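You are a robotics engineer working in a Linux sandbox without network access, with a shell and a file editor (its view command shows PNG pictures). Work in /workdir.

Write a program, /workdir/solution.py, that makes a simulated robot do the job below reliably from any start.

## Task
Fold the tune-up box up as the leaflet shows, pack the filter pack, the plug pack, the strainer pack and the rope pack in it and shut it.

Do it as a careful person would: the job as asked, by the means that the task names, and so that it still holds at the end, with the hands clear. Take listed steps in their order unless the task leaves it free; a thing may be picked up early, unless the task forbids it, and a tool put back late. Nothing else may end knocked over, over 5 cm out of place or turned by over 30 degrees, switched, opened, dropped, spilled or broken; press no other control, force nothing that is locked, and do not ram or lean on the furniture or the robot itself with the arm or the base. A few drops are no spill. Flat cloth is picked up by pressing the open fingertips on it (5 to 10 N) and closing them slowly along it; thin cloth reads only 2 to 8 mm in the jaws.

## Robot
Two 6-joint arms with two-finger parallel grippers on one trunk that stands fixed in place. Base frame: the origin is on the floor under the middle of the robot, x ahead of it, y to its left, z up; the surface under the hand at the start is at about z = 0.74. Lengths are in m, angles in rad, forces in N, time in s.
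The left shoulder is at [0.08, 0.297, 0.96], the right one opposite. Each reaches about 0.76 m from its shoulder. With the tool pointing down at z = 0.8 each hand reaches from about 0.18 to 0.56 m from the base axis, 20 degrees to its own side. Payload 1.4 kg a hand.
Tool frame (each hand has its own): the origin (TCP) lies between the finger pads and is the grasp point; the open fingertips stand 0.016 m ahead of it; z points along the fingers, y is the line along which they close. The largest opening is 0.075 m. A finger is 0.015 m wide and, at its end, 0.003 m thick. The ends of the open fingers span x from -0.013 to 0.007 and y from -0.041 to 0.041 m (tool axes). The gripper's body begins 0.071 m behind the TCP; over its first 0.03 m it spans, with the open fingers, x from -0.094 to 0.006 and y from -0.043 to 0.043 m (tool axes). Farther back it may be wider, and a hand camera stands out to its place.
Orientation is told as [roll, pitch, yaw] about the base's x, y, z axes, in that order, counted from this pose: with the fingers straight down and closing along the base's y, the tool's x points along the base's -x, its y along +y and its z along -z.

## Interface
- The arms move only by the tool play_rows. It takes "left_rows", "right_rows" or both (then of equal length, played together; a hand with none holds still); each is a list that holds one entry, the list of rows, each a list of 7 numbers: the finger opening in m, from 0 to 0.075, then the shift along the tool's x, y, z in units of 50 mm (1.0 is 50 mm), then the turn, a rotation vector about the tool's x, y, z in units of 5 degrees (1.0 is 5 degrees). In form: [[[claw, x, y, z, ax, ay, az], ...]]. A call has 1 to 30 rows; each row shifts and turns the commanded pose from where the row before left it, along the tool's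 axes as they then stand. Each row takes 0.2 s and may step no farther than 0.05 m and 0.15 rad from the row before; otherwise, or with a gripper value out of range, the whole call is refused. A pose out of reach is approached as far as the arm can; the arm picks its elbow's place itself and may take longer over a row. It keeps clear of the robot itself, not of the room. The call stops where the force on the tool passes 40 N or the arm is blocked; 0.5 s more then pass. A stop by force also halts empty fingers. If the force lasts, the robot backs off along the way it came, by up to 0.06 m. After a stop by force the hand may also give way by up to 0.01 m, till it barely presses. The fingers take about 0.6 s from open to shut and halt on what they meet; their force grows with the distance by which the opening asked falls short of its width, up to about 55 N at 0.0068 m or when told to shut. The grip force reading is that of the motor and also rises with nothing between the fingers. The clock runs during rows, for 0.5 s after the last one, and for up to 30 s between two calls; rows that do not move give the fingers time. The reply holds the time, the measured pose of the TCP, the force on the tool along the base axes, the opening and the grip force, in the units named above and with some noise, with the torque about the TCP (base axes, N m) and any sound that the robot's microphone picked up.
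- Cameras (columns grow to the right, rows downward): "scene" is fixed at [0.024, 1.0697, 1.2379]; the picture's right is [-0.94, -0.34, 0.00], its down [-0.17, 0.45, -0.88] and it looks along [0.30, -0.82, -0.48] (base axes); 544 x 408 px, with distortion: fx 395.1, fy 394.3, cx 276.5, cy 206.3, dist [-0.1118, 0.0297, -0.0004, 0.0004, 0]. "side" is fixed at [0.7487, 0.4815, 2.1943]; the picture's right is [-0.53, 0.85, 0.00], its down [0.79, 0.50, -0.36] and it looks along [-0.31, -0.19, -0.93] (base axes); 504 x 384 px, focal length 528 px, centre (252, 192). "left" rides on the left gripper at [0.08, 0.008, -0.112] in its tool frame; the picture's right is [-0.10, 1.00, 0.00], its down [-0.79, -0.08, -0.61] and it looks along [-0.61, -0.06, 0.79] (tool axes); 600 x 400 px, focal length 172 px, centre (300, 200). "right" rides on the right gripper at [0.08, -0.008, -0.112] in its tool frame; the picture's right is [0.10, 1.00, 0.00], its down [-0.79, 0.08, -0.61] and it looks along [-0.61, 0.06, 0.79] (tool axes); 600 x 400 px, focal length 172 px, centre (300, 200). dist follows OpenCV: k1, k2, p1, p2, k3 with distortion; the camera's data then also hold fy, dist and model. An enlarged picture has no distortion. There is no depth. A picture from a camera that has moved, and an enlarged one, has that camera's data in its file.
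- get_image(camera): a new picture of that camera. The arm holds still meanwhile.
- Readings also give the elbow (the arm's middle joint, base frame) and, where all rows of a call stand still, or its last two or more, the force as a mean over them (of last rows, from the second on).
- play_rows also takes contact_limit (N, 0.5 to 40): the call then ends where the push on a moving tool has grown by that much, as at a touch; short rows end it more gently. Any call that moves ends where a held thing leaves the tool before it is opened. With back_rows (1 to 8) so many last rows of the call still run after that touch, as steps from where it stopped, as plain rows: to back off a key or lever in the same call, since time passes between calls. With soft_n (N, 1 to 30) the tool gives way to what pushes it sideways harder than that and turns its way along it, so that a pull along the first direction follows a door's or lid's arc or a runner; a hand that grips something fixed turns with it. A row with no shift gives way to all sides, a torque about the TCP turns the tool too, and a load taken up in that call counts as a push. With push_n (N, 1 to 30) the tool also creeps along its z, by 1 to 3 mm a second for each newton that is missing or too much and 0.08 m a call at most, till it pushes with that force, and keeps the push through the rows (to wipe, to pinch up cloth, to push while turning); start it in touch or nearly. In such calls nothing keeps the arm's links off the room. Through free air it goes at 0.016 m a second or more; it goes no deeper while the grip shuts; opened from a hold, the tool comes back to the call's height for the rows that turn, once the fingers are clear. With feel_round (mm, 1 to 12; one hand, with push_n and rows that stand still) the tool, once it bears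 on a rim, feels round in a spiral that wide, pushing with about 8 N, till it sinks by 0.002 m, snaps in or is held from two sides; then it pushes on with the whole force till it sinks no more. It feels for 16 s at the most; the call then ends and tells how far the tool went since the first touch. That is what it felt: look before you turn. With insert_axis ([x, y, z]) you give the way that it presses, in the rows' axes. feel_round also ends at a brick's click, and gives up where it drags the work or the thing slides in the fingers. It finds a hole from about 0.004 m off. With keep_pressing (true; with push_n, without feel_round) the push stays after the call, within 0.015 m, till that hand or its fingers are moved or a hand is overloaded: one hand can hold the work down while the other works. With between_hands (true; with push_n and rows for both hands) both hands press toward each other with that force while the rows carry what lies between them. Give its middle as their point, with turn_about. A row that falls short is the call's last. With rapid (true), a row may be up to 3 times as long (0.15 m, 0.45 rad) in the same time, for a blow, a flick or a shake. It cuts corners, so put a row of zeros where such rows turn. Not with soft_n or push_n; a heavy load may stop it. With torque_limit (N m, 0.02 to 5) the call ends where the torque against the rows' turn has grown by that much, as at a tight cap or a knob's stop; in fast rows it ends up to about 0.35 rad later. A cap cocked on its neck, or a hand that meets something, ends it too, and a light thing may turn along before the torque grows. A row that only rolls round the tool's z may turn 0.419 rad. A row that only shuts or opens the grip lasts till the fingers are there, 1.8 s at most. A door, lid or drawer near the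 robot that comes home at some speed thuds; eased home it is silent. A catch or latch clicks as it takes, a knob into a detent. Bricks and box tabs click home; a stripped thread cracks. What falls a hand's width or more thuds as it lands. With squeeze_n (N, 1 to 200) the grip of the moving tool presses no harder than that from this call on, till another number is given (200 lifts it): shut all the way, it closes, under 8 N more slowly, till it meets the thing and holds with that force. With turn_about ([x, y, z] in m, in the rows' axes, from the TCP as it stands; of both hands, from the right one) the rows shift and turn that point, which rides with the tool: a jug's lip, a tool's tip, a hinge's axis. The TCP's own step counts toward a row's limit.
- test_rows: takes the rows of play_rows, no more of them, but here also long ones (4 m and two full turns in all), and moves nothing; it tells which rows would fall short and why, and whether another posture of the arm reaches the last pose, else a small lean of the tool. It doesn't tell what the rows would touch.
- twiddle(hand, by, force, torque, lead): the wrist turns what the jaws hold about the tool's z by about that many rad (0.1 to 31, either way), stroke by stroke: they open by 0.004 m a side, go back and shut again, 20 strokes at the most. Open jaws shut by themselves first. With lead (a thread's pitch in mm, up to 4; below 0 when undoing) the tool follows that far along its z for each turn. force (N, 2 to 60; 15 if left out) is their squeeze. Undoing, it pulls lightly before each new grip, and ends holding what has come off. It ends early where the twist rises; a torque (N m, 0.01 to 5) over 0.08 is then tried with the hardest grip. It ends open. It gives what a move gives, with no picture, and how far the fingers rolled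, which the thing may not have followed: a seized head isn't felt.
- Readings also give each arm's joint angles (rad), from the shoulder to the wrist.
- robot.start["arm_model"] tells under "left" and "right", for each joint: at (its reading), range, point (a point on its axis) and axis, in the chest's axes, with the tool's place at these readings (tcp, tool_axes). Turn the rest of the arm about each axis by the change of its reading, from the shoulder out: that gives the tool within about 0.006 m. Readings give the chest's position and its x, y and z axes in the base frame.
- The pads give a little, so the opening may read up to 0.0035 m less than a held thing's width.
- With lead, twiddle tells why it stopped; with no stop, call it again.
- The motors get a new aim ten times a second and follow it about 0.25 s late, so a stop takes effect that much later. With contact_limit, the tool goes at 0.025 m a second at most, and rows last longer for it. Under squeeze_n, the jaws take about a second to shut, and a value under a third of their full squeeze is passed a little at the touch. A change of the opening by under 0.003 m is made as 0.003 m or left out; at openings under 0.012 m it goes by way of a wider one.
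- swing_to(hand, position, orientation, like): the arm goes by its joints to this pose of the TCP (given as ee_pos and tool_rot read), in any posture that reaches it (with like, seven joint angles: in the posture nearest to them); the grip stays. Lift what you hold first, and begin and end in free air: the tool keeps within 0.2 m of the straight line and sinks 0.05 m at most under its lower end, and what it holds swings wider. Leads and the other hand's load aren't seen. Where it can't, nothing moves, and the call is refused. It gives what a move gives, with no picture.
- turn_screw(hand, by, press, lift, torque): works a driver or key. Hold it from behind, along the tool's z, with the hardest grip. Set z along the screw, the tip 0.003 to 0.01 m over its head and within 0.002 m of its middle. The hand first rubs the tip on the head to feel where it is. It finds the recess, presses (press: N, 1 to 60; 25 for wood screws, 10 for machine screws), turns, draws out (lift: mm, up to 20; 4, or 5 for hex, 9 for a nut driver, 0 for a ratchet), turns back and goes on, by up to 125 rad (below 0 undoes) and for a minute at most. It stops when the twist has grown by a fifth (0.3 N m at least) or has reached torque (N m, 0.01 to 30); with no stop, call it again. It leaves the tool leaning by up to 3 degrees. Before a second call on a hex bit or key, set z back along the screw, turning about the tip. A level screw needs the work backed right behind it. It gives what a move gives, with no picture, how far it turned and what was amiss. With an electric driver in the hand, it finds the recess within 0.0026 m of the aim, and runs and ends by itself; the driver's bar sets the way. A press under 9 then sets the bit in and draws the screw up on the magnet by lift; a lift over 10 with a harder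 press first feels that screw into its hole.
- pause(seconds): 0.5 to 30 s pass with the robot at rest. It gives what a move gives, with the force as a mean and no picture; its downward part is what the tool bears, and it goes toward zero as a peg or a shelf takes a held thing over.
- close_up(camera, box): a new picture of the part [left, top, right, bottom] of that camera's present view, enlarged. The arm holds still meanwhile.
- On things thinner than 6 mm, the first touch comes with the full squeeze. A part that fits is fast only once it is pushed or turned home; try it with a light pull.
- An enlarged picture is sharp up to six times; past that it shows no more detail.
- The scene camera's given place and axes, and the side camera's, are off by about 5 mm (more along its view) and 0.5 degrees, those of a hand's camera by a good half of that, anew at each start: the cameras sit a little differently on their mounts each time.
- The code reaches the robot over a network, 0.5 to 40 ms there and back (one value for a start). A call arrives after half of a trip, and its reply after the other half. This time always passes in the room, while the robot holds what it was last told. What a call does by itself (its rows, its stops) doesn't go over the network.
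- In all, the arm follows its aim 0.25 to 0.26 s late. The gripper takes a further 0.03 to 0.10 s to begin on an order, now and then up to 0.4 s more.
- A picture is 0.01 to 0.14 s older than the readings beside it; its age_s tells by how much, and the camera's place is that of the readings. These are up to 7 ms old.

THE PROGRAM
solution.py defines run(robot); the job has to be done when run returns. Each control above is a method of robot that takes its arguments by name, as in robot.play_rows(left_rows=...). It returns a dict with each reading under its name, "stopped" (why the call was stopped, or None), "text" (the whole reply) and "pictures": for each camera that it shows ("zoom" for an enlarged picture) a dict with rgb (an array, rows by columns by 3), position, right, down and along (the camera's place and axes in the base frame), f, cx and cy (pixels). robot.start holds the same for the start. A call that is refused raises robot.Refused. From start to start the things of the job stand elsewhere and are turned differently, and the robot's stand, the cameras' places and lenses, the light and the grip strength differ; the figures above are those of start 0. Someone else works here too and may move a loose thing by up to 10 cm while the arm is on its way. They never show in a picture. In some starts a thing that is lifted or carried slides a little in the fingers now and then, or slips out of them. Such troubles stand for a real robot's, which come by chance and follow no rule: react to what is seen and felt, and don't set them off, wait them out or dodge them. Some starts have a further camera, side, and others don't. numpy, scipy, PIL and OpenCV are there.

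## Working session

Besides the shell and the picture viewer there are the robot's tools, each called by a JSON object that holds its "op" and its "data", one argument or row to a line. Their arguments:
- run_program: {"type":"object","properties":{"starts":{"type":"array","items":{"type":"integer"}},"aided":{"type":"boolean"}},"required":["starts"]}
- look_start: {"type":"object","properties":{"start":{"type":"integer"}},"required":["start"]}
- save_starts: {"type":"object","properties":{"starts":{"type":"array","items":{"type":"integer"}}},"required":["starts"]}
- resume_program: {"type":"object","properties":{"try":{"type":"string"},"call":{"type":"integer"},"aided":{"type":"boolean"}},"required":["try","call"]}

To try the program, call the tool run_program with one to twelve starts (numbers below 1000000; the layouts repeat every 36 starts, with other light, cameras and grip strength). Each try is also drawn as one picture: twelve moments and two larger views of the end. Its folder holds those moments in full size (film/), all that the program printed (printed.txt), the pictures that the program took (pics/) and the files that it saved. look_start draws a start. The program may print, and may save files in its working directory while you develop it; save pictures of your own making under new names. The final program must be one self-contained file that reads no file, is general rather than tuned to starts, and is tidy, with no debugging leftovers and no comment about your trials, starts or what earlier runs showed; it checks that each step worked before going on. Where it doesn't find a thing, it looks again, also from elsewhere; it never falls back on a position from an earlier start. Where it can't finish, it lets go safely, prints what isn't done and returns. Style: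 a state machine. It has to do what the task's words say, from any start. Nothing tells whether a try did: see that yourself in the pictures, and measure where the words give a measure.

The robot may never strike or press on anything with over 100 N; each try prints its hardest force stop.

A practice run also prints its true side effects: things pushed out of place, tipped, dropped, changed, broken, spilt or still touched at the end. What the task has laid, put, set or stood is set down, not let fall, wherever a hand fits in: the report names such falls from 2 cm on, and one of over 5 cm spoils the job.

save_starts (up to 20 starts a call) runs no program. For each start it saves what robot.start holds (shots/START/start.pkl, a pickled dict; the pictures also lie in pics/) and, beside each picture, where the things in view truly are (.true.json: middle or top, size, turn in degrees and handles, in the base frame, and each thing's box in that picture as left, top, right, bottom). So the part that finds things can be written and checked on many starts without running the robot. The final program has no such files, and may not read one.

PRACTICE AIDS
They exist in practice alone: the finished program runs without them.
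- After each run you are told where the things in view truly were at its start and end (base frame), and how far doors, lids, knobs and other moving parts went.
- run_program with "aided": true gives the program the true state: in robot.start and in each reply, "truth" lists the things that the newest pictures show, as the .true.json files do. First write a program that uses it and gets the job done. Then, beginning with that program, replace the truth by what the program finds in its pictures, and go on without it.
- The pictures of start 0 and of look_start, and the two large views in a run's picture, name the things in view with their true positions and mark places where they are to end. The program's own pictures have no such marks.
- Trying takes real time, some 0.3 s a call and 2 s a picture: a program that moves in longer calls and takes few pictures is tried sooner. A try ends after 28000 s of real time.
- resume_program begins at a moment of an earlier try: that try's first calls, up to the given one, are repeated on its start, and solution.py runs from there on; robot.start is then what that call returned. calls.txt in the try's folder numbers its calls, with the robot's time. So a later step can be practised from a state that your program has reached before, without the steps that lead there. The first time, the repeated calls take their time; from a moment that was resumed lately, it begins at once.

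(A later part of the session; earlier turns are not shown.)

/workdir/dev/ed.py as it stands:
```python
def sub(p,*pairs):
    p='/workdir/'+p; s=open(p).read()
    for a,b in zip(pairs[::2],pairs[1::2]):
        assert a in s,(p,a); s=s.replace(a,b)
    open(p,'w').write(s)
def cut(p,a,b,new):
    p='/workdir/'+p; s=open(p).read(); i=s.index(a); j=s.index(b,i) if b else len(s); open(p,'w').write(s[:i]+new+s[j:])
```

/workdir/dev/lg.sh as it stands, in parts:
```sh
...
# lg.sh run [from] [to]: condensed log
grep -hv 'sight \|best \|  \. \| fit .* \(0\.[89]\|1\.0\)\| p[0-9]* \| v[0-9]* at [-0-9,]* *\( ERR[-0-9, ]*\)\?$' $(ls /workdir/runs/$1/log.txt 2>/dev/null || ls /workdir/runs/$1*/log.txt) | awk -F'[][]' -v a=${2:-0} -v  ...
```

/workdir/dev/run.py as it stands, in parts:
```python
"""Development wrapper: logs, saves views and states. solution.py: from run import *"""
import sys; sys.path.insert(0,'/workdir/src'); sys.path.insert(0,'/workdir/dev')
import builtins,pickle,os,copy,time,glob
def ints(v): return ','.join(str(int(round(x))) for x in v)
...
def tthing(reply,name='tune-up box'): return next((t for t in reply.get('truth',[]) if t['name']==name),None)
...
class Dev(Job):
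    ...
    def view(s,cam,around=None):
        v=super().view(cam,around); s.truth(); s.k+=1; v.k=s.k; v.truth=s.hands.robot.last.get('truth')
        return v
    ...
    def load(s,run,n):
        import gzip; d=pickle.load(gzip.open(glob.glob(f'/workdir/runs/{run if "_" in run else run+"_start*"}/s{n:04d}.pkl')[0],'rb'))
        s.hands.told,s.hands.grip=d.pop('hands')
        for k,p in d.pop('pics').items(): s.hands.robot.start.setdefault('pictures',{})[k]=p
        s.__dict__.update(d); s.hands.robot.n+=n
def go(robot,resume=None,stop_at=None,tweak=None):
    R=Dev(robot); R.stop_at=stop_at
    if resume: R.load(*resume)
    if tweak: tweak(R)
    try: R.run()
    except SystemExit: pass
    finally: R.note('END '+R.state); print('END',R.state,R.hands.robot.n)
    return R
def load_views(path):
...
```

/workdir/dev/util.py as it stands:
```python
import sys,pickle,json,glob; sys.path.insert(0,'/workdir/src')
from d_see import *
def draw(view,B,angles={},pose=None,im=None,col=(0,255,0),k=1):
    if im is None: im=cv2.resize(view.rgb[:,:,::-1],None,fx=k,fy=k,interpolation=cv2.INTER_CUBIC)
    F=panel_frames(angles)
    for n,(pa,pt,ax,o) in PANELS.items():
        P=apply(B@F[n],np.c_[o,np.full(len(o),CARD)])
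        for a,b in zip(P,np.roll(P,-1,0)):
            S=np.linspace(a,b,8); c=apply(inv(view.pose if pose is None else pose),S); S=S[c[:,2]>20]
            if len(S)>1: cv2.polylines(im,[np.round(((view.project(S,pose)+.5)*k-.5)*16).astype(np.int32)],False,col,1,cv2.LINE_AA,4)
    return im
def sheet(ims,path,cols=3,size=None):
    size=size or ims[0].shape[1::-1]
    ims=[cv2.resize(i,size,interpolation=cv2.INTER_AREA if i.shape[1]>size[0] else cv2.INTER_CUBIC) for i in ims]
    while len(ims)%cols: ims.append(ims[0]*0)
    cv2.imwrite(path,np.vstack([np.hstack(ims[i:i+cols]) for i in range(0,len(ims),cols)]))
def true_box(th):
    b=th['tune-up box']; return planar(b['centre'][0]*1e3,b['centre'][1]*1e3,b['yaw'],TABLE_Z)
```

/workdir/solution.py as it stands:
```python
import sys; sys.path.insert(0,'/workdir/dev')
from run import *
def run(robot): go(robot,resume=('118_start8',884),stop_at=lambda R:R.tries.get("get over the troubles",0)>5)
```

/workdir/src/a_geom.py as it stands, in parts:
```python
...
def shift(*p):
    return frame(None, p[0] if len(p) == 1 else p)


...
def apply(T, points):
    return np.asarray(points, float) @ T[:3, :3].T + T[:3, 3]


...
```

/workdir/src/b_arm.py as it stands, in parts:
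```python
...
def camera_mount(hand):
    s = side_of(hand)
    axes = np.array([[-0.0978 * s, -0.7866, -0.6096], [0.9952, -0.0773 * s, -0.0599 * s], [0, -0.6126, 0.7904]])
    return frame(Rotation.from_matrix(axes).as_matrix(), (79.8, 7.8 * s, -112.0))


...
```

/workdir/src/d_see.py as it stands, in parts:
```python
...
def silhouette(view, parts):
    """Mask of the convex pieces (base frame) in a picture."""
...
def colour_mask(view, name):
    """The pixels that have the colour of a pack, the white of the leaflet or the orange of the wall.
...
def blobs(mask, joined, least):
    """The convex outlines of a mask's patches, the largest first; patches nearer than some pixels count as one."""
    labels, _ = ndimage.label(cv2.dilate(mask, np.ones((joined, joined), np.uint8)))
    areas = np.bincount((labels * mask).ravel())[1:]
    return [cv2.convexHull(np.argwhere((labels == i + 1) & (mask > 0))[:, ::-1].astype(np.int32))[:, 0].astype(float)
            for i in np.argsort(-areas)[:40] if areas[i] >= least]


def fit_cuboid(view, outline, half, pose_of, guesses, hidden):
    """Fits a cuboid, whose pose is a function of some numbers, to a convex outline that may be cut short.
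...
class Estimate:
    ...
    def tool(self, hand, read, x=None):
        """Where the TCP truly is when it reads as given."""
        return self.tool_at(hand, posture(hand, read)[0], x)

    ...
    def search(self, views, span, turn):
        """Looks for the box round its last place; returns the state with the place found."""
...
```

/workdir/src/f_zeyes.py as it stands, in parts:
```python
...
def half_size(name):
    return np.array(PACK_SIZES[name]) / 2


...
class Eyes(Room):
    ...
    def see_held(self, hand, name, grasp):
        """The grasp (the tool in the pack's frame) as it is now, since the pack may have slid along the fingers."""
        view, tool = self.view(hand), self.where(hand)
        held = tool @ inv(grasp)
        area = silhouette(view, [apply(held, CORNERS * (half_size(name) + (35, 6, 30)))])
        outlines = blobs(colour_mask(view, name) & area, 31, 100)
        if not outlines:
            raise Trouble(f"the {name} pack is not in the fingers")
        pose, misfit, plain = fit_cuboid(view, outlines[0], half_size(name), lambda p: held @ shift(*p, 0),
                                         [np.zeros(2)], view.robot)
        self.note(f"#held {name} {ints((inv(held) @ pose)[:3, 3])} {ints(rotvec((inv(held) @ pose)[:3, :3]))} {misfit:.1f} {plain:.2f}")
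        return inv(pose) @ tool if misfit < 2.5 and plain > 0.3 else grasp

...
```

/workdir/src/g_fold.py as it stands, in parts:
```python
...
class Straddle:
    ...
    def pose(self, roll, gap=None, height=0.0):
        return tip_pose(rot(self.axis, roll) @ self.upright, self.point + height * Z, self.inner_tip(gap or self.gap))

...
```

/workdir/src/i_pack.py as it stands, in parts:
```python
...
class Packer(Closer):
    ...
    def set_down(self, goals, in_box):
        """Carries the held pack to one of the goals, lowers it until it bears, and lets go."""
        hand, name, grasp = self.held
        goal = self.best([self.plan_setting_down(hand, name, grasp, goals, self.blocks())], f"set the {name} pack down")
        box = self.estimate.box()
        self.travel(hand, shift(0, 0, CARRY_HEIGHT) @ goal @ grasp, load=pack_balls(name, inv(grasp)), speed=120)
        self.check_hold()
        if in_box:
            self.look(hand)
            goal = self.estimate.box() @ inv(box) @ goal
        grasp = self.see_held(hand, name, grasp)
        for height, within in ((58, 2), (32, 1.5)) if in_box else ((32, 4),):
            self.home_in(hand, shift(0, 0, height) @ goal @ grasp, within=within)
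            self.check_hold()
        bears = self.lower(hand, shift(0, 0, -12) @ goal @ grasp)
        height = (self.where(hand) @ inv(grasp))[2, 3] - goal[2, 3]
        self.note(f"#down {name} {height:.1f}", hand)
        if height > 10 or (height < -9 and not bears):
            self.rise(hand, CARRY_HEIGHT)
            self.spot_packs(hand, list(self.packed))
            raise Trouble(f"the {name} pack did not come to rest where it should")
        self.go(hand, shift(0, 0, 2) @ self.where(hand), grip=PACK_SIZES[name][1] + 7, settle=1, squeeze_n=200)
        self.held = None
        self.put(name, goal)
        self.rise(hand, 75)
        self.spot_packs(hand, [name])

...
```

```bash
cd /workdir; python3 - <<'E'
import sys; sys.path.insert(0,'dev')
from run import *
import re
for run_,names in (('118_start8',('v154','v167','v173','v179')),('118_start12',('v161',))):
  for n in names:
    d=load_views(f'runs/{run_}/{n}.pkl'); v=d['views'][0]
    T=v.pose@inv(camera_mount('right'))
    Tr=d['est'].tool('right',v.given@inv(camera_mount('right')))
    for t in v.truth:
        if t['name'].endswith('pack') and t['centre'][2]>0.79:
            print(run_,n,t['name'],'pack in tool',apply(inv(Tr),np.array(t['centre'])*1e3).round(), 'tip z',apply(Tr,TIP*Z)[2].round(),'pack z',t['centre'][2], {k:t[k] for k in t if k not in('name','centre','box')})
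E
```

```text
118_start8 v154 filter pack pack in tool [3. 3. 9.] tip z 815.0 pack z 0.821 {'size': [0.1, 0.052, 0.026], 'yaw': 21.0, 'tilt': 2, 'foot_top_z': [0.807, 0.836]}
118_start8 v167 plug pack pack in tool [-7. -0. 16.] tip z 819.0 pack z 0.819 {'size': [0.088, 0.025, 0.025], 'yaw': 112.0, 'tilt': 2, 'foot_top_z': [0.806, 0.833]}
118_start8 v173 strainer pack pack in tool [-1.  4. 29.] tip z 818.0 pack z 0.805 {'size': [0.07, 0.03, 0.028], 'yaw': 23.0, 'tilt': 2, 'foot_top_z': [0.79, 0.82]}
118_start8 v179 strainer pack pack in tool [-3.  2. 28.] tip z 817.0 pack z 0.805 {'size': [0.07, 0.03, 0.028], 'yaw': 22.0, 'tilt': 0, 'foot_top_z': [0.791, 0.819]}
118_start12 v161 rope pack pack in tool [-6.  6. 15.] tip z 821.0 pack z 0.823 {'size': [0.066, 0.05, 0.024], 'yaw': -180.0, 'tilt': 2, 'foot_top_z': [0.81, 0.836]}
```

```bash
cd /workdir; cat > dev/held.py <<'E'
import sys; sys.path.insert(0,'/workdir/dev')
from run import *
import re,gzip
for r in sorted(glob.glob('/workdir/runs/118_start*')):
    L=open(r+'/log.txt').read().split('\n')
    for i,l in enumerate(L):
        m=re.search(r'held (filter|plug|rope|strainer)',l); k=re.search(r' v(\d+) at',L[i-1]) if m else None
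        if not k: continue
        name=m[1]; n=int(l[1:l.index(']')])
        d=load_views(f'{r}/v{int(k[1]):03d}.pkl'); v=d['views'][0]; hand=v.name
        sn=max(int(f[-8:-4]) for f in glob.glob(r+'/s0*.pkl') if int(f[-8:-4])<n)
        S=pickle.load(gzip.open(f'{r}/s{sn:04d}.pkl')); grasp=S['held'][2]
        tool=d['est'].tool(hand,v.given@inv(camera_mount(hand))); held=tool@inv(grasp)
        t=tthing({'truth':v.truth},name+' pack'); b=d['box']
        E=d['est']; err=np.r_[E.x[E.part['place']][:2]-np.array(b['centre'][:2])*1e3,0]
        true=apply(inv(held),np.array(t['centre'])*1e3+err)
        area=silhouette(v,[apply(held,CORNERS*(half_size(name)+(35,6,30)))])
        o=blobs(colour_mask(v,name)&area,31,100)
        out=f"{r[-7:]} v{k[1]} {name:8s} true {ints(true):10s} tilt {t['tilt']}"
        for f,g in ((lambda p:held@shift(*p,0),[np.zeros(2)]),(lambda p:held@shift(*p),[np.zeros(3)])):
            pose,mis,pl=fit_cuboid(v,o[0],half_size(name),f,g,v.robot)
            out+=f" | {ints((inv(held)@pose)[:3,3]):10s} m{mis:.1f} p{pl:.2f}"
        print(out)
E
python3 dev/held.py
```

```text
_start1 v151 filter   true 3,0,-2     tilt 1 | 2,1,0      m0.7 p0.53 | 2,1,-4     m0.3 p0.53
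_start1 v159 plug     true -1,-1,-4   tilt 0 | -1,-1,0    m4.0 p0.69 | 3,1,-14    m1.8 p0.69
_start1 v164 strainer true 1,1,-5     tilt 1 | 0,0,0      m0.5 p0.53 | -1,0,-5    m0.3 p0.53
_start1 v168 rope     true 0,1,-2     tilt 1 | -1,0,0     m0.7 p0.53 | 0,0,-3     m0.5 p0.53
start10 v146 filter   true 0,0,0      tilt 1 | 0,0,0      m0.8 p0.56 | 1,0,-4     m0.3 p0.56
start10 v151 plug     true -1,-1,-3   tilt 1 | -7,-11,0   m4.6 p0.78 | -7,-11,-1  m4.6 p0.78
start10 v156 strainer true 0,0,-3     tilt 1 | 0,1,0      m0.5 p0.53 | 2,1,-5     m0.3 p0.53
start10 v160 rope     true 1,-3,-2    tilt 0 | 0,-1,0     m0.8 p0.53 | -2,-1,-4   m0.5 p0.53
start11 v154 filter   true 0,-4,2     tilt 1 | -2,-1,0    m0.5 p0.56 | -2,-1,-2   m0.4 p0.56
start11 v158 plug     true 0,-1,-3    tilt 2 | -7,-8,0    m10.3 p0.67 | -11,-6,25  m11.4 p0.67
start11 v163 strainer true -2,0,-3    tilt 2 | 0,0,0      m0.6 p0.53 | 2,0,-4     m0.4 p0.53
start11 v167 rope     true 0,-3,-3    tilt 1 | -1,0,0     m1.3 p0.58 | -3,0,-5    m0.9 p0.58
start12 v147 filter   true -2,4,-1    tilt 1 | 3,4,0      m3.5 p0.69 | 4,5,-11    m1.1 p0.69
start12 v151 plug     true 0,-1,-4    tilt 1 | -7,-7,0    m5.8 p0.72 | -6,-7,-4   m5.9 p0.72
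start12 v156 strainer true -10,-2,-4  tilt 1 | -1,4,0     m3.6 p0.78 | 9,5,-7     m2.3 p0.78
start12 v161 rope     true 7,3,-4     tilt 2 | 1,3,0      m10.2 p0.67 | 7,4,-13    m8.5 p0.67
start14 v169 filter   true -4,-6,0    tilt 2 | -1,-2,0    m1.9 p0.58 | 0,-2,-6    m0.9 p0.58
start14 v179 plug     true -1,3,-4    tilt 0 | -16,-14,0  m12.3 p0.67 | -28,-8,36  m12.0 p0.67
start14 v184 strainer true 0,0,-3     tilt 2 | 0,0,0      m0.5 p0.53 | 1,0,-5     m0.3 p0.53
start14 v189 rope     true -2,0,-4    tilt 1 | -2,-1,0    m4.0 p0.64 | 2,0,-10    m2.7 p0.64
start28 v155 filter   true 0,0,-8     tilt 2 | 1,1,0      m2.3 p0.56 | -3,1,-13   m0.3 p0.56
start28 v159 plug     true -2,2,-7    tilt 1 | -2,-2,0    m7.3 p0.75 | -6,-2,5    m7.6 p0.75
start28 v164 strainer true 1,3,-2     tilt 1 | 0,1,0      m0.3 p0.53 | 1,2,-2     m0.2 p0.53
start28 v168 rope     true 0,2,-3     tilt 1 | 0,0,0      m0.7 p0.58 | 1,0,-3     m0.4 p0.58
start35 v163 filter   true 2,-2,-3    tilt 0 | 2,-3,0     m1.4 p0.58 | 3,-3,-6    m0.3 p0.58
start35 v167 plug     true 1,-1,-5    tilt 1 | -15,-1,0   m7.6 p0.64 | -22,-3,40  m5.6 p0.64
start35 v172 strainer true 0,2,-2     tilt 1 | 2,2,0      m0.4 p0.50 | 3,2,-3     m0.3 p0.50
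start35 v176 rope     true -1,2,-1    tilt 1 | 1,1,0      m0.6 p0.47 | 2,1,-3     m0.5 p0.47
_start6 v153 filter   true -2,0,1     tilt 2 | -1,0,0     m0.5 p0.53 | -1,0,-2    m0.4 p0.53
_start6 v157 plug     true -1,0,-6    tilt 1 | -4,0,0     m1.4 p0.53 | -6,-1,-7   m1.3 p0.53
_start6 v162 strainer true 0,1,-7     tilt 2 | -1,0,0     m3.4 p0.56 | 3,2,-13    m2.1 p0.56
_start6 v166 rope     true 0,1,-1     tilt 1 | 0,0,0      m0.6 p0.56 | 1,1,-1     m0.6 p0.56
_start7 v160 filter   true 1,-3,-3    tilt 0 | 0,-1,0     m1.1 p0.56 | -1,-1,-7   m0.3 p0.56
_start7 v164 plug     true 0,-2,-2    tilt 1 | -3,-3,0    m6.9 p0.61 | -4,-4,29   m7.6 p0.61
_start7 v169 strainer true -3,0,-1    tilt 0 | -1,1,0     m0.5 p0.53 | 0,1,-4     m0.3 p0.53
_start7 v173 rope     true -1,2,-4    tilt 0 | -1,0,0     m1.5 p0.58 | 2,0,-6     m1.0 p0.58
_start8 v154 filter   true -3,-1,-3   tilt 2 | -2,0,0     m5.7 p0.67 | 1,1,-9     m3.9 p0.67
_start8 v167 plug     true 2,2,-7     tilt 2 | 14,-1,0    m6.9 p0.64 | 21,4,39    m7.1 p0.64
_start8 v173 strainer true -1,0,-22   tilt 2 | -4,-1,0    m1.6 p0.53 | 1,0,-22    m0.4 p0.53
_start8 v179 strainer true 2,-2,-20   tilt 0 | -5,-2,0    m1.4 p0.53 | 0,0,-18    m0.3 p0.53
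_start8 v185 strainer true 1,2,-21    tilt 0 | -4,-1,0    m1.5 p0.53 | 1,0,-21    m0.4 p0.53
_start8 v191 strainer true 2,0,-20    tilt 0 | -4,-2,0    m1.5 p0.53 | 1,0,-20    m0.4 p0.53
_start8 v197 strainer true 1,1,-19    tilt 1 | -4,-1,0    m1.4 p0.53 | 1,0,-19    m0.4 p0.53
_start8 v203 strainer true 2,0,-19    tilt 0 | -4,-1,0    m1.3 p0.53 | 1,0,-17    m0.4 p0.53
_start8 v209 strainer true 2,1,-19    tilt 0 | -4,-1,0    m1.4 p0.53 | 1,0,-18    m0.5 p0.53
```

```bash
cd /workdir; python3 - <<'E'
import sys; sys.path.insert(0,'dev')
from ed import *
sub('src/f_zeyes.py','''lambda p: held @ shift(*p, 0),
                                         [np.zeros(2)], view.robot)''','''lambda p: held @ shift(*p),
                                         [np.zeros(3)], view.robot)''','''if misfit < 2.5 and plain > 0.3 else grasp''','''if misfit < 1.5 and plain > 0.3 else grasp''',
'since the pack may have slid along the fingers','since the pack may have slid in the fingers')
sub('src/i_pack.py','if height > 10 or (height < -9 and not bears):','if height > 22 or (height < -9 and not bears):',
'''        """Carries the held pack to one of the goals, lowers it until it bears, and lets go."""''',
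'''        """Carries the held pack to one of the goals, lowers it until it bears, and lets go.

        A pack that has slid down in the fingers unseen bears early, but not by as much as one that lands on another."""''')
E
cat > solution.py <<'E'
import sys; sys.path.insert(0,'/workdir/dev')
from run import *
def run(robot): go(robot,stop_at=lambda R:R.hands.robot.n>1700 or R.tries.get("get over the troubles",0)>8)
E
```

```text
(no output)
```

{"op": "run_program", "data": {
  "starts": [38,39,40,51,52,53,54,55,56,57,58,59],
  "aided": true
}}

```text
start 38: the program ran to its end; ended at 1625 s after 1008 calls; force stops 0; side effects: none; picture: runs/121_start38/film.png
truly, at the start (base frame, m): tune-up box middle [0.485, 0.116, 0.741], turned 5.0 degrees; filter pack middle [0.423, -0.396, 0.753], turned 60.0 degrees; tune-up box inside top [0.485, 0.117, 0.743], turned 5.0 degrees; plug pack middle [0.42, -0.161, 0.752], turned 97.0 degrees; strainer pack middle [0.507, -0.188, 0.754], turned -98.0 degrees; rope pack middle [0.612, -0.254, 0.752], turned -96.0 degrees; tune-up box left side middle [0.362, 0.105, 0.741], turned to 0.0 degrees (shut 90.0, open 0.0); tune-up box left front ear middle [0.371, -0.007, 0.741], turned to -0.0 degrees (shut 90.0, open 0.0); tune-up box left back ear middle [0.353, 0.217, 0.741], turned to 0.0 degrees (shut 90.0, open 0.0); tune-up box front wall middle [0.494, 0.003, 0.741], turned to -0.0 degrees (shut 90.0, open 0.0); tune-up box wall top middle [0.497, -0.027, 0.741], turned to -0.0 degrees (shut 90.0, open 0.0); tune-up box inner wall middle [0.499, -0.056, 0.741], turned to -0.0 degrees (shut 90.0, open 0.0); tune-up box back wall middle [0.475, 0.228, 0.741], turned to -0.0 degrees (shut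 90.0, open 0.0); tune-up box left lid wing middle [0.354, 0.33, 0.741], turned to 0.0 degrees (shut 90.0, open 0.0); tune-up box right side middle [0.607, 0.126, 0.741], turned to 0.0 degrees (shut 90.0, open 0.0); tune-up box right front ear middle [0.617, 0.014, 0.741], turned to -0.0 degrees (shut 90.0, open 0.0)
truly, at the end (base frame, m): tune-up box middle [0.39, -0.024, 0.741], turned 2.0 degrees; filter pack middle [0.414, -0.053, 0.756], turned 1.0 degrees; tune-up box inside top [0.39, -0.022, 0.743], turned 2.0 degrees; plug pack middle [0.334, -0.048, 0.755], turned 92.0 degrees; strainer pack middle [0.35, 0.024, 0.757], turned -178.0 degrees; rope pack middle [0.429, 0.015, 0.755], turned -178.0 degrees; tune-up box left front ear middle [0.326, -0.109, 0.768], turned to 89.6 degrees (shut 90.0, open 0.0); tune-up box wall top middle [0.393, -0.107, 0.795], turned to 85.2 degrees (shut 90.0, open 0.0); tune-up box front wall middle [0.393, -0.111, 0.768], turned to 89.5 degrees (shut 90.0, open 0.0); tune-up box inner wall middle [0.393, -0.103, 0.769], turned to 94.0 degrees (shut 90.0, open 0.0); tune-up box lid flap middle [0.392, -0.099, 0.77], turned to 86.7 degrees (shut 90.0, open 0.0); tune-up box right front ear middle [0.46, -0.105, 0.768], turned to 89.6 degrees (shut 90.0, open 0.0); tune-up box left back ear middle [0.32, 0.058, 0.768], turned to 89.5 degrees (shut 90.0, open 0.0); tune-up box back wall middle [0.387, 0.064, 0.768], turned to 87.7 degrees (shut 90.0, open 0.0); tune-up box left side middle [0.294, -0.027, 0.768], turned to 90.1 degrees (shut 90.0, open 0.0); tune-up box left lid wing middle [0.299, -0.023, 0.773], turned to 93.6 degrees (shut 90.0, open 0.0)
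truly, parts that move: tune-up box left side turns from 90 (shut) to 0 (open) degrees: 0 at the start, 0 to 137.3 on the way, 90.1 at the end; tune-up box left front ear turns from 90 (shut) to 0 (open) degrees: -0 at the start, -3.9 to 139.4 on the way, 89.6 at the end; tune-up box left back ear turns from 90 (shut) to 0 (open) degrees: 0 at the start, -4.1 to 142.9 on the way, 89.5 at the end; tune-up box front wall turns from 90 (shut) to 0 (open) degrees: -0 at the start, -0.1 to 91.2 on the way, 89.5 at the end; tune-up box wall top turns from 90 (shut) to 0 (open) degrees: -0 at the start, -0 to 85.5 on the way, 85.2 at the end; tune-up box inner wall turns from 90 (shut) to 0 (open) degrees: -0 at the start, -0.4 to 120.1 on the way, 94 at the end; tune-up box back wall turns from 90 (shut) to 0 (open) degrees: -0 at the start, -0.1 to 90.5 on the way, 87.7 at the end; tune-up box left lid wing turns from 90 (shut) to 0 (open) degrees: 0 at the start, 0 to 157.6 on the way, 93.6 at the end
The box is folded, packed and shut.
END done 1008

start 39: the program ran to its end; ended at 1396 s after 890 calls; force stops 0; side effects: kit fuel is still touched; picture: runs/121_start39/film.png
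truly, at the start (base frame, m): tune-up box middle [0.398, 0.047, 0.741], turned 8.0 degrees; filter pack middle [0.348, -0.268, 0.753], turned -137.0 degrees; tune-up box inside top [0.398, 0.049, 0.743], turned 8.0 degrees; plug pack middle [0.463, -0.219, 0.752], turned 44.0 degrees; strainer pack middle [0.611, 0.101, 0.754], turned 136.0 degrees; rope pack middle [0.67, -0.192, 0.752], turned -39.0 degrees; tune-up box left side middle [0.276, 0.03, 0.741], turned to 0.0 degrees (shut 90.0, open 0.0); tune-up box left back ear middle [0.26, 0.141, 0.741], turned to 0.0 degrees (shut 90.0, open 0.0); tune-up box back wall middle [0.382, 0.159, 0.741], turned to -0.0 degrees (shut 90.0, open 0.0); tune-up box left front ear middle [0.292, -0.082, 0.741], turned to -0.0 degrees (shut 90.0, open 0.0); tune-up box front wall middle [0.414, -0.065, 0.741], turned to -0.0 degrees (shut 90.0, open 0.0); tune-up box left lid wing middle [0.254, 0.254, 0.741], turned to 0.0 degrees (shut 90.0, open 0.0); tune-up box lid middle [0.366, 0.266, 0.741], turned to 0.0 degrees (shut 90.0, open 0.0); tune-up box inner wall middle [0.422, -0.124, 0.741], turned to -0.0 degrees (shut 90.0, open 0.0); tune-up box right side middle [0.52, 0.065, 0.741], turned to 0.0 degrees (shut 90.0, open 0.0); tune-up box wall top middle [0.418, -0.095, 0.741], turned to -0.0 degrees (shut 90.0, open 0.0)
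truly, at the end (base frame, m): tune-up box middle [0.371, 0.035, 0.741], turned 1.0 degrees; filter pack middle [0.395, 0.007, 0.756], turned -178.0 degrees; tune-up box inside top [0.371, 0.037, 0.743], turned 1.0 degrees; plug pack middle [0.317, 0.011, 0.755], turned 91.0 degrees; strainer pack middle [0.61, -0.032, 0.875], turned 142.0 degrees; rope pack middle [0.67, -0.192, 0.752], turned -39.0 degrees; tune-up box right side middle [0.468, 0.038, 0.768], turned to 88.6 degrees (shut 90.0, open 0.0); tune-up box right front ear middle [0.44, -0.046, 0.769], turned to 89.9 degrees (shut 90.0, open 0.0); tune-up box wall top middle [0.373, -0.048, 0.795], turned to 78.5 degrees (shut 90.0, open 0.0); tune-up box right back ear middle [0.437, 0.123, 0.769], turned to 84.0 degrees (shut 90.0, open 0.0); tune-up box inner wall middle [0.373, -0.044, 0.77], turned to 100.5 degrees (shut 90.0, open 0.0); tune-up box front wall middle [0.373, -0.051, 0.768], turned to 89.6 degrees (shut 90.0, open 0.0); box folding leaflet middle [0.777, 0.188, 0.873], turned -92.0 degrees; tune-up box right lid wing middle [0.457, 0.224, 0.839], turned to 92.3 degrees (shut 90.0, open 0.0); tune-up box back wall middle [0.368, 0.144, 0.757], turned to 36.0 degrees (shut 90.0, open 0.0); tune-up box left front ear middle [0.306, -0.05, 0.767], turned to 89.6 degrees (shut 90.0, open 0.0)
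truly, parts that move: tune-up box left side turns from 90 (shut) to 0 (open) degrees: 0 at the start, 0 to 138.6 on the way, 91.1 at the end; tune-up box left back ear turns from 90 (shut) to 0 (open) degrees: 0 at the start, -6.1 to 143.1 on the way, 87.5 at the end; tune-up box back wall turns from 90 (shut) to 0 (open) degrees: -0 at the start, -0.2 to 90.5 on the way, 36 at the end; tune-up box left front ear turns from 90 (shut) to 0 (open) degrees: -0 at the start, -6 to 138.8 on the way, 89.6 at the end; tune-up box front wall turns from 90 (shut) to 0 (open) degrees: -0 at the start, -0.1 to 91.5 on the way, 89.6 at the end; tune-up box left lid wing turns from 90 (shut) to 0 (open) degrees: 0 at the start, 0 to 153 on the way, 91.1 at the end; tune-up box lid turns from 90 (shut) to 0 (open) degrees: 0 at the start, -0.1 to 3.4 on the way, 0.1 at the end; tune-up box inner wall turns from 90 (shut) to 0 (open) degrees: -0 at the start, -0 to 120.3 on the way, 100.5 at the end
pack: no room to set the strainer pack down
pack: no room to set the strainer pack down
pack: no room to set the strainer pack down
Not done: stopped at 'pack' (can't put the strainer pack aside).
END pack 890

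start 40: the program ran to its end; ended at 1543 s after 974 calls; force stops 1, the hardest at 40 N; side effects: none; picture: runs/121_start40/film.png
truly, at the start (base frame, m): tune-up box middle [0.298, 0.097, 0.741], turned 1.0 degrees; filter pack middle [0.349, -0.167, 0.753], turned 23.0 degrees; tune-up box inside top [0.298, 0.099, 0.743], turned 1.0 degrees; plug pack middle [0.458, -0.183, 0.752], turned -67.0 degrees; strainer pack middle [0.506, -0.09, 0.754], turned -19.0 degrees; rope pack middle [0.556, -0.212, 0.752], turned 162.0 degrees; tune-up box front wall middle [0.3, -0.016, 0.741], turned to -0.0 degrees (shut 90.0, open 0.0); tune-up box left side middle [0.175, 0.095, 0.741], turned to 0.0 degrees (shut 90.0, open 0.0); tune-up box wall top middle [0.3, -0.046, 0.741], turned to -0.0 degrees (shut 90.0, open 0.0); tune-up box left front ear middle [0.177, -0.017, 0.741], turned to -0.0 degrees (shut 90.0, open 0.0); tune-up box inner wall middle [0.301, -0.076, 0.741], turned to -0.0 degrees (shut 90.0, open 0.0); tune-up box back wall middle [0.296, 0.21, 0.741], turned to -0.0 degrees (shut 90.0, open 0.0); tune-up box right side middle [0.421, 0.099, 0.741], turned to 0.0 degrees (shut 90.0, open 0.0); tune-up box right front ear middle [0.423, -0.014, 0.741], turned to -0.0 degrees (shut 90.0, open 0.0); tune-up box left back ear middle [0.173, 0.208, 0.741], turned to 0.0 degrees (shut 90.0, open 0.0); tune-up box right back ear middle [0.419, 0.211, 0.741], turned to 0.0 degrees (shut 90.0, open 0.0)
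truly, at the end (base frame, m): tune-up box middle [0.377, -0.028, 0.741], turned 1.0 degrees; filter pack middle [0.402, -0.058, 0.756], turned 1.0 degrees; tune-up box inside top [0.377, -0.026, 0.743], turned 1.0 degrees; plug pack middle [0.323, -0.054, 0.755], turned -89.0 degrees; strainer pack middle [0.338, 0.021, 0.757], turned 1.0 degrees; rope pack middle [0.42, 0.01, 0.755], turned -180.0 degrees; tune-up box left front ear middle [0.311, -0.112, 0.768], turned to 89.6 degrees (shut 90.0, open 0.0); tune-up box wall top middle [0.378, -0.112, 0.795], turned to 86.1 degrees (shut 90.0, open 0.0); tune-up box front wall middle [0.378, -0.115, 0.768], turned to 89.5 degrees (shut 90.0, open 0.0); tune-up box inner wall middle [0.378, -0.108, 0.769], turned to 93.1 degrees (shut 90.0, open 0.0); tune-up box lid flap middle [0.378, -0.103, 0.772], turned to 87.3 degrees (shut 90.0, open 0.0); tune-up box right front ear middle [0.446, -0.111, 0.768], turned to 89.6 degrees (shut 90.0, open 0.0); tune-up box left back ear middle [0.309, 0.055, 0.768], turned to 89.5 degrees (shut 90.0, open 0.0); tune-up box back wall middle [0.376, 0.06, 0.768], turned to 87.6 degrees (shut 90.0, open 0.0); tune-up box left side middle [0.28, -0.029, 0.768], turned to 89.3 degrees (shut 90.0, open 0.0); tune-up box left lid wing middle [0.285, -0.025, 0.774], turned to 90.7 degrees (shut 90.0, open 0.0)
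truly, parts that move: tune-up box front wall turns from 90 (shut) to 0 (open) degrees: -0 at the start, -0.1 to 92.2 on the way, 89.5 at the end; tune-up box left side turns from 90 (shut) to 0 (open) degrees: 0 at the start, 0 to 134.5 on the way, 89.3 at the end; tune-up box wall top turns from 90 (shut) to 0 (open) degrees: -0 at the start, -0 to 86.5 on the way, 86.1 at the end; tune-up box left front ear turns from 90 (shut) to 0 (open) degrees: -0 at the start, -0.6 to 139.9 on the way, 89.6 at the end; tune-up box inner wall turns from 90 (shut) to 0 (open) degrees: -0 at the start, -0.1 to 122.7 on the way, 93.1 at the end; tune-up box back wall turns from 90 (shut) to 0 (open) degrees: -0 at the start, -0.3 to 90.5 on the way, 87.6 at the end; tune-up box right side turns from 90 (shut) to 0 (open) degrees: 0 at the start, 0 to 137 on the way, 89.3 at the end; tune-up box right front ear turns from 90 (shut) to 0 (open) degrees: -0 at the start, -3.5 to 149.2 on the way, 89.6 at the end
raise_sides: the arm was stopped: stopped in row 2 (left hand): the force on the tool passed its limit at 40 N (the readings are from after the stop); the commanded pose is now the measured one
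pack: the plug pack is not where it was
The box is folded, packed and shut.
END done 974

start 51: the program ran to its end; ended at 1551 s after 924 calls; force stops 0; side effects: none; picture: runs/121_start51/film.png
truly, at the start (base frame, m): tune-up box middle [0.512, 0.21, 0.741], turned 4.0 degrees; filter pack middle [0.335, -0.097, 0.753], turned -141.0 degrees; tune-up box inside top [0.512, 0.212, 0.743], turned 4.0 degrees; plug pack middle [0.613, -0.23, 0.752], turned 46.0 degrees; strainer pack middle [0.514, -0.19, 0.754], turned -106.0 degrees; rope pack middle [0.457, -0.051, 0.752], turned -24.0 degrees; tune-up box left side middle [0.389, 0.201, 0.741], turned to 0.0 degrees (shut 90.0, open 0.0); tune-up box left front ear middle [0.398, 0.089, 0.741], turned to -0.0 degrees (shut 90.0, open 0.0); tune-up box left back ear middle [0.381, 0.313, 0.741], turned to 0.0 degrees (shut 90.0, open 0.0); tune-up box front wall middle [0.521, 0.097, 0.741], turned to -0.0 degrees (shut 90.0, open 0.0); tune-up box wall top middle [0.523, 0.068, 0.741], turned to -0.0 degrees (shut 90.0, open 0.0); tune-up box inner wall middle [0.525, 0.038, 0.741], turned to -0.0 degrees (shut 90.0, open 0.0); tune-up box back wall middle [0.504, 0.323, 0.741], turned to -0.0 degrees (shut 90.0, open 0.0); tune-up box left lid wing middle [0.383, 0.426, 0.741], turned to 0.0 degrees (shut 90.0, open 0.0); tune-up box right side middle [0.635, 0.22, 0.741], turned to 0.0 degrees (shut 90.0, open 0.0); tune-up box right front ear middle [0.643, 0.107, 0.741], turned to -0.0 degrees (shut 90.0, open 0.0)
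truly, at the end (base frame, m): tune-up box middle [0.373, -0.005, 0.741], turned -3.0 degrees; filter pack middle [0.397, -0.036, 0.756], turned 177.0 degrees; tune-up box inside top [0.373, -0.003, 0.743], turned -3.0 degrees; plug pack middle [0.318, -0.025, 0.755], turned 87.0 degrees; strainer pack middle [0.337, 0.045, 0.757], turned 177.0 degrees; rope pack middle [0.419, 0.031, 0.755], turned 177.0 degrees; tune-up box left front ear middle [0.302, -0.085, 0.768], turned to 89.6 degrees (shut 90.0, open 0.0); tune-up box wall top middle [0.369, -0.088, 0.795], turned to 81.7 degrees (shut 90.0, open 0.0); tune-up box left back ear middle [0.31, 0.082, 0.768], turned to 89.5 degrees (shut 90.0, open 0.0); tune-up box front wall middle [0.369, -0.091, 0.768], turned to 89.5 degrees (shut 90.0, open 0.0); tune-up box inner wall middle [0.369, -0.084, 0.769], turned to 97.4 degrees (shut 90.0, open 0.0); tune-up box lid flap middle [0.37, -0.08, 0.771], turned to 86.9 degrees (shut 90.0, open 0.0); tune-up box back wall middle [0.377, 0.083, 0.768], turned to 87.6 degrees (shut 90.0, open 0.0); tune-up box right front ear middle [0.437, -0.091, 0.768], turned to 89.6 degrees (shut 90.0, open 0.0); tune-up box right back ear middle [0.445, 0.076, 0.768], turned to 89.6 degrees (shut 90.0, open 0.0); tune-up box left lid wing middle [0.282, 0.004, 0.773], turned to 91.9 degrees (shut 90.0, open 0.0)
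truly, parts that move: tune-up box left side turns from 90 (shut) to 0 (open) degrees: 0 at the start, 0 to 134.4 on the way, 90.1 at the end; tune-up box left front ear turns from 90 (shut) to 0 (open) degrees: -0 at the start, -0.5 to 131.6 on the way, 89.6 at the end; tune-up box left back ear turns from 90 (shut) to 0 (open) degrees: 0 at the start, -0.4 to 136.2 on the way, 89.5 at the end; tune-up box front wall turns from 90 (shut) to 0 (open) degrees: -0 at the start, -0.1 to 91.1 on the way, 89.5 at the end; tune-up box wall top turns from 90 (shut) to 0 (open) degrees: -0 at the start, -0 to 84.6 on the way, 81.7 at the end; tune-up box inner wall turns from 90 (shut) to 0 (open) degrees: -0 at the start, -0 to 121.5 on the way, 97.4 at the end; tune-up box back wall turns from 90 (shut) to 0 (open) degrees: -0 at the start, -0 to 90.5 on the way, 87.6 at the end; tune-up box left lid wing turns from 90 (shut) to 0 (open) degrees: 0 at the start, 0 to 155.2 on the way, 91.9 at the end
The box is folded, packed and shut.
END done 924

start 52: the program ran to its end; ended at 1539 s after 951 calls; force stops 0; side effects: none; picture: runs/121_start52/film.png
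truly, at the start (base frame, m): tune-up box middle [0.485, 0.146, 0.741], turned -30.0 degrees; filter pack middle [0.424, -0.309, 0.753], turned 38.0 degrees; tune-up box inside top [0.486, 0.147, 0.743], turned -30.0 degrees; plug pack middle [0.38, -0.179, 0.752], turned -57.0 degrees; strainer pack middle [0.512, -0.201, 0.754], turned 28.0 degrees; rope pack middle [0.528, -0.114, 0.752], turned -124.0 degrees; tune-up box left front ear middle [0.322, 0.11, 0.741], turned to -0.0 degrees (shut 90.0, open 0.0); tune-up box inner wall middle [0.399, -0.004, 0.741], turned to -0.0 degrees (shut 90.0, open 0.0); tune-up box wall top middle [0.414, 0.022, 0.741], turned to -0.0 degrees (shut 90.0, open 0.0); tune-up box left side middle [0.378, 0.207, 0.741], turned to 0.0 degrees (shut 90.0, open 0.0); tune-up box front wall middle [0.429, 0.048, 0.741], turned to -0.0 degrees (shut 90.0, open 0.0); tune-up box right front ear middle [0.536, -0.013, 0.741], turned to -0.0 degrees (shut 90.0, open 0.0); tune-up box left back ear middle [0.435, 0.305, 0.741], turned to 0.0 degrees (shut 90.0, open 0.0); tune-up box back wall middle [0.542, 0.244, 0.741], turned to -0.0 degrees (shut 90.0, open 0.0); tune-up box right side middle [0.592, 0.084, 0.741], turned to 0.0 degrees (shut 90.0, open 0.0)
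truly, at the end (base frame, m): tune-up box middle [0.372, -0.004, 0.741], turned 0.0 degrees; filter pack middle [0.395, -0.031, 0.756], turned 0.0 degrees; plug pack middle [0.317, -0.028, 0.755], turned -90.0 degrees; strainer pack middle [0.334, 0.043, 0.757], turned 0.0 degrees; rope pack middle [0.414, 0.034, 0.755], turned -179.0 degrees; tune-up box left front ear middle [0.305, -0.088, 0.768], turned to 89.6 degrees (shut 90.0, open 0.0); tune-up box wall top middle [0.373, -0.087, 0.795], turned to 81.0 degrees (shut 90.0, open 0.0); tune-up box left back ear middle [0.304, 0.079, 0.768], turned to 89.5 degrees (shut 90.0, open 0.0); tune-up box front wall middle [0.373, -0.091, 0.768], turned to 89.5 degrees (shut 90.0, open 0.0); tune-up box inner wall middle [0.373, -0.084, 0.769], turned to 98.2 degrees (shut 90.0, open 0.0); tune-up box back wall middle [0.372, 0.084, 0.768], turned to 87.7 degrees (shut 90.0, open 0.0); tune-up box lid flap middle [0.373, -0.079, 0.77], turned to 86.8 degrees (shut 90.0, open 0.0); tune-up box right front ear middle [0.44, -0.087, 0.768], turned to 89.6 degrees (shut 90.0, open 0.0); tune-up box right back ear middle [0.439, 0.08, 0.768], turned to 89.7 degrees (shut 90.0, open 0.0); tune-up box left side middle [0.276, -0.004, 0.768], turned to 89.8 degrees (shut 90.0, open 0.0); tune-up box left lid wing middle [0.28, 0.0, 0.773], turned to 89.5 degrees (shut 90.0, open 0.0)
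truly, parts that move: tune-up box left front ear turns from 90 (shut) to 0 (open) degrees: -0 at the start, -0.8 to 139.9 on the way, 89.6 at the end; tune-up box inner wall turns from 90 (shut) to 0 (open) degrees: -0 at the start, -0.2 to 121.5 on the way, 98.2 at the end; tune-up box wall top turns from 90 (shut) to 0 (open) degrees: -0 at the start, -0 to 81.1 on the way, 81 at the end; tune-up box left side turns from 90 (shut) to 0 (open) degrees: 0 at the start, 0 to 134.8 on the way, 89.8 at the end; tune-up box front wall turns from 90 (shut) to 0 (open) degrees: -0 at the start, -0.1 to 92.2 on the way, 89.5 at the end; tune-up box right front ear turns from 90 (shut) to 0 (open) degrees: -0 at the start, -1.8 to 144.3 on the way, 89.6 at the end; tune-up box left back ear turns from 90 (shut) to 0 (open) degrees: 0 at the start, -0.8 to 142.1 on the way, 89.5 at the end; tune-up box back wall turns from 90 (shut) to 0 (open) degrees: -0 at the start, -0.3 to 90.5 on the way, 87.7 at the end
make_room: the filter pack is not where it was
make_room: the strainer pack is not where it was
The box is folded, packed and shut.
END done 951

start 53: the program ran to its end; ended at 1441 s after 886 calls; force stops 0; side effects: none; picture: runs/121_start53/film.png
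truly, at the start (base frame, m): tune-up box middle [0.354, 0.128, 0.741], turned 16.0 degrees; filter pack middle [0.238, -0.31, 0.753], turned -1.0 degrees; tune-up box inside top [0.353, 0.13, 0.743], turned 16.0 degrees; plug pack middle [0.373, -0.227, 0.752], turned -138.0 degrees; strainer pack middle [0.222, -0.19, 0.754], turned 68.0 degrees; rope pack middle [0.373, -0.349, 0.752], turned -8.0 degrees; tune-up box left front ear middle [0.265, -0.013, 0.741], turned to -0.0 degrees (shut 90.0, open 0.0); tune-up box left side middle [0.235, 0.095, 0.741], turned to 0.0 degrees (shut 90.0, open 0.0); tune-up box front wall middle [0.384, 0.019, 0.741], turned to -0.0 degrees (shut 90.0, open 0.0); tune-up box wall top middle [0.392, -0.01, 0.741], turned to -0.0 degrees (shut 90.0, open 0.0); tune-up box inner wall middle [0.4, -0.038, 0.741], turned to -0.0 degrees (shut 90.0, open 0.0); tune-up box left back ear middle [0.205, 0.203, 0.741], turned to 0.0 degrees (shut 90.0, open 0.0); tune-up box right front ear middle [0.502, 0.053, 0.741], turned to -0.0 degrees (shut 90.0, open 0.0); tune-up box back wall middle [0.323, 0.237, 0.741], turned to -0.0 degrees (shut 90.0, open 0.0); tune-up box right side middle [0.472, 0.161, 0.741], turned to 0.0 degrees (shut 90.0, open 0.0); tune-up box right back ear middle [0.442, 0.27, 0.741], turned to 0.0 degrees (shut 90.0, open 0.0)
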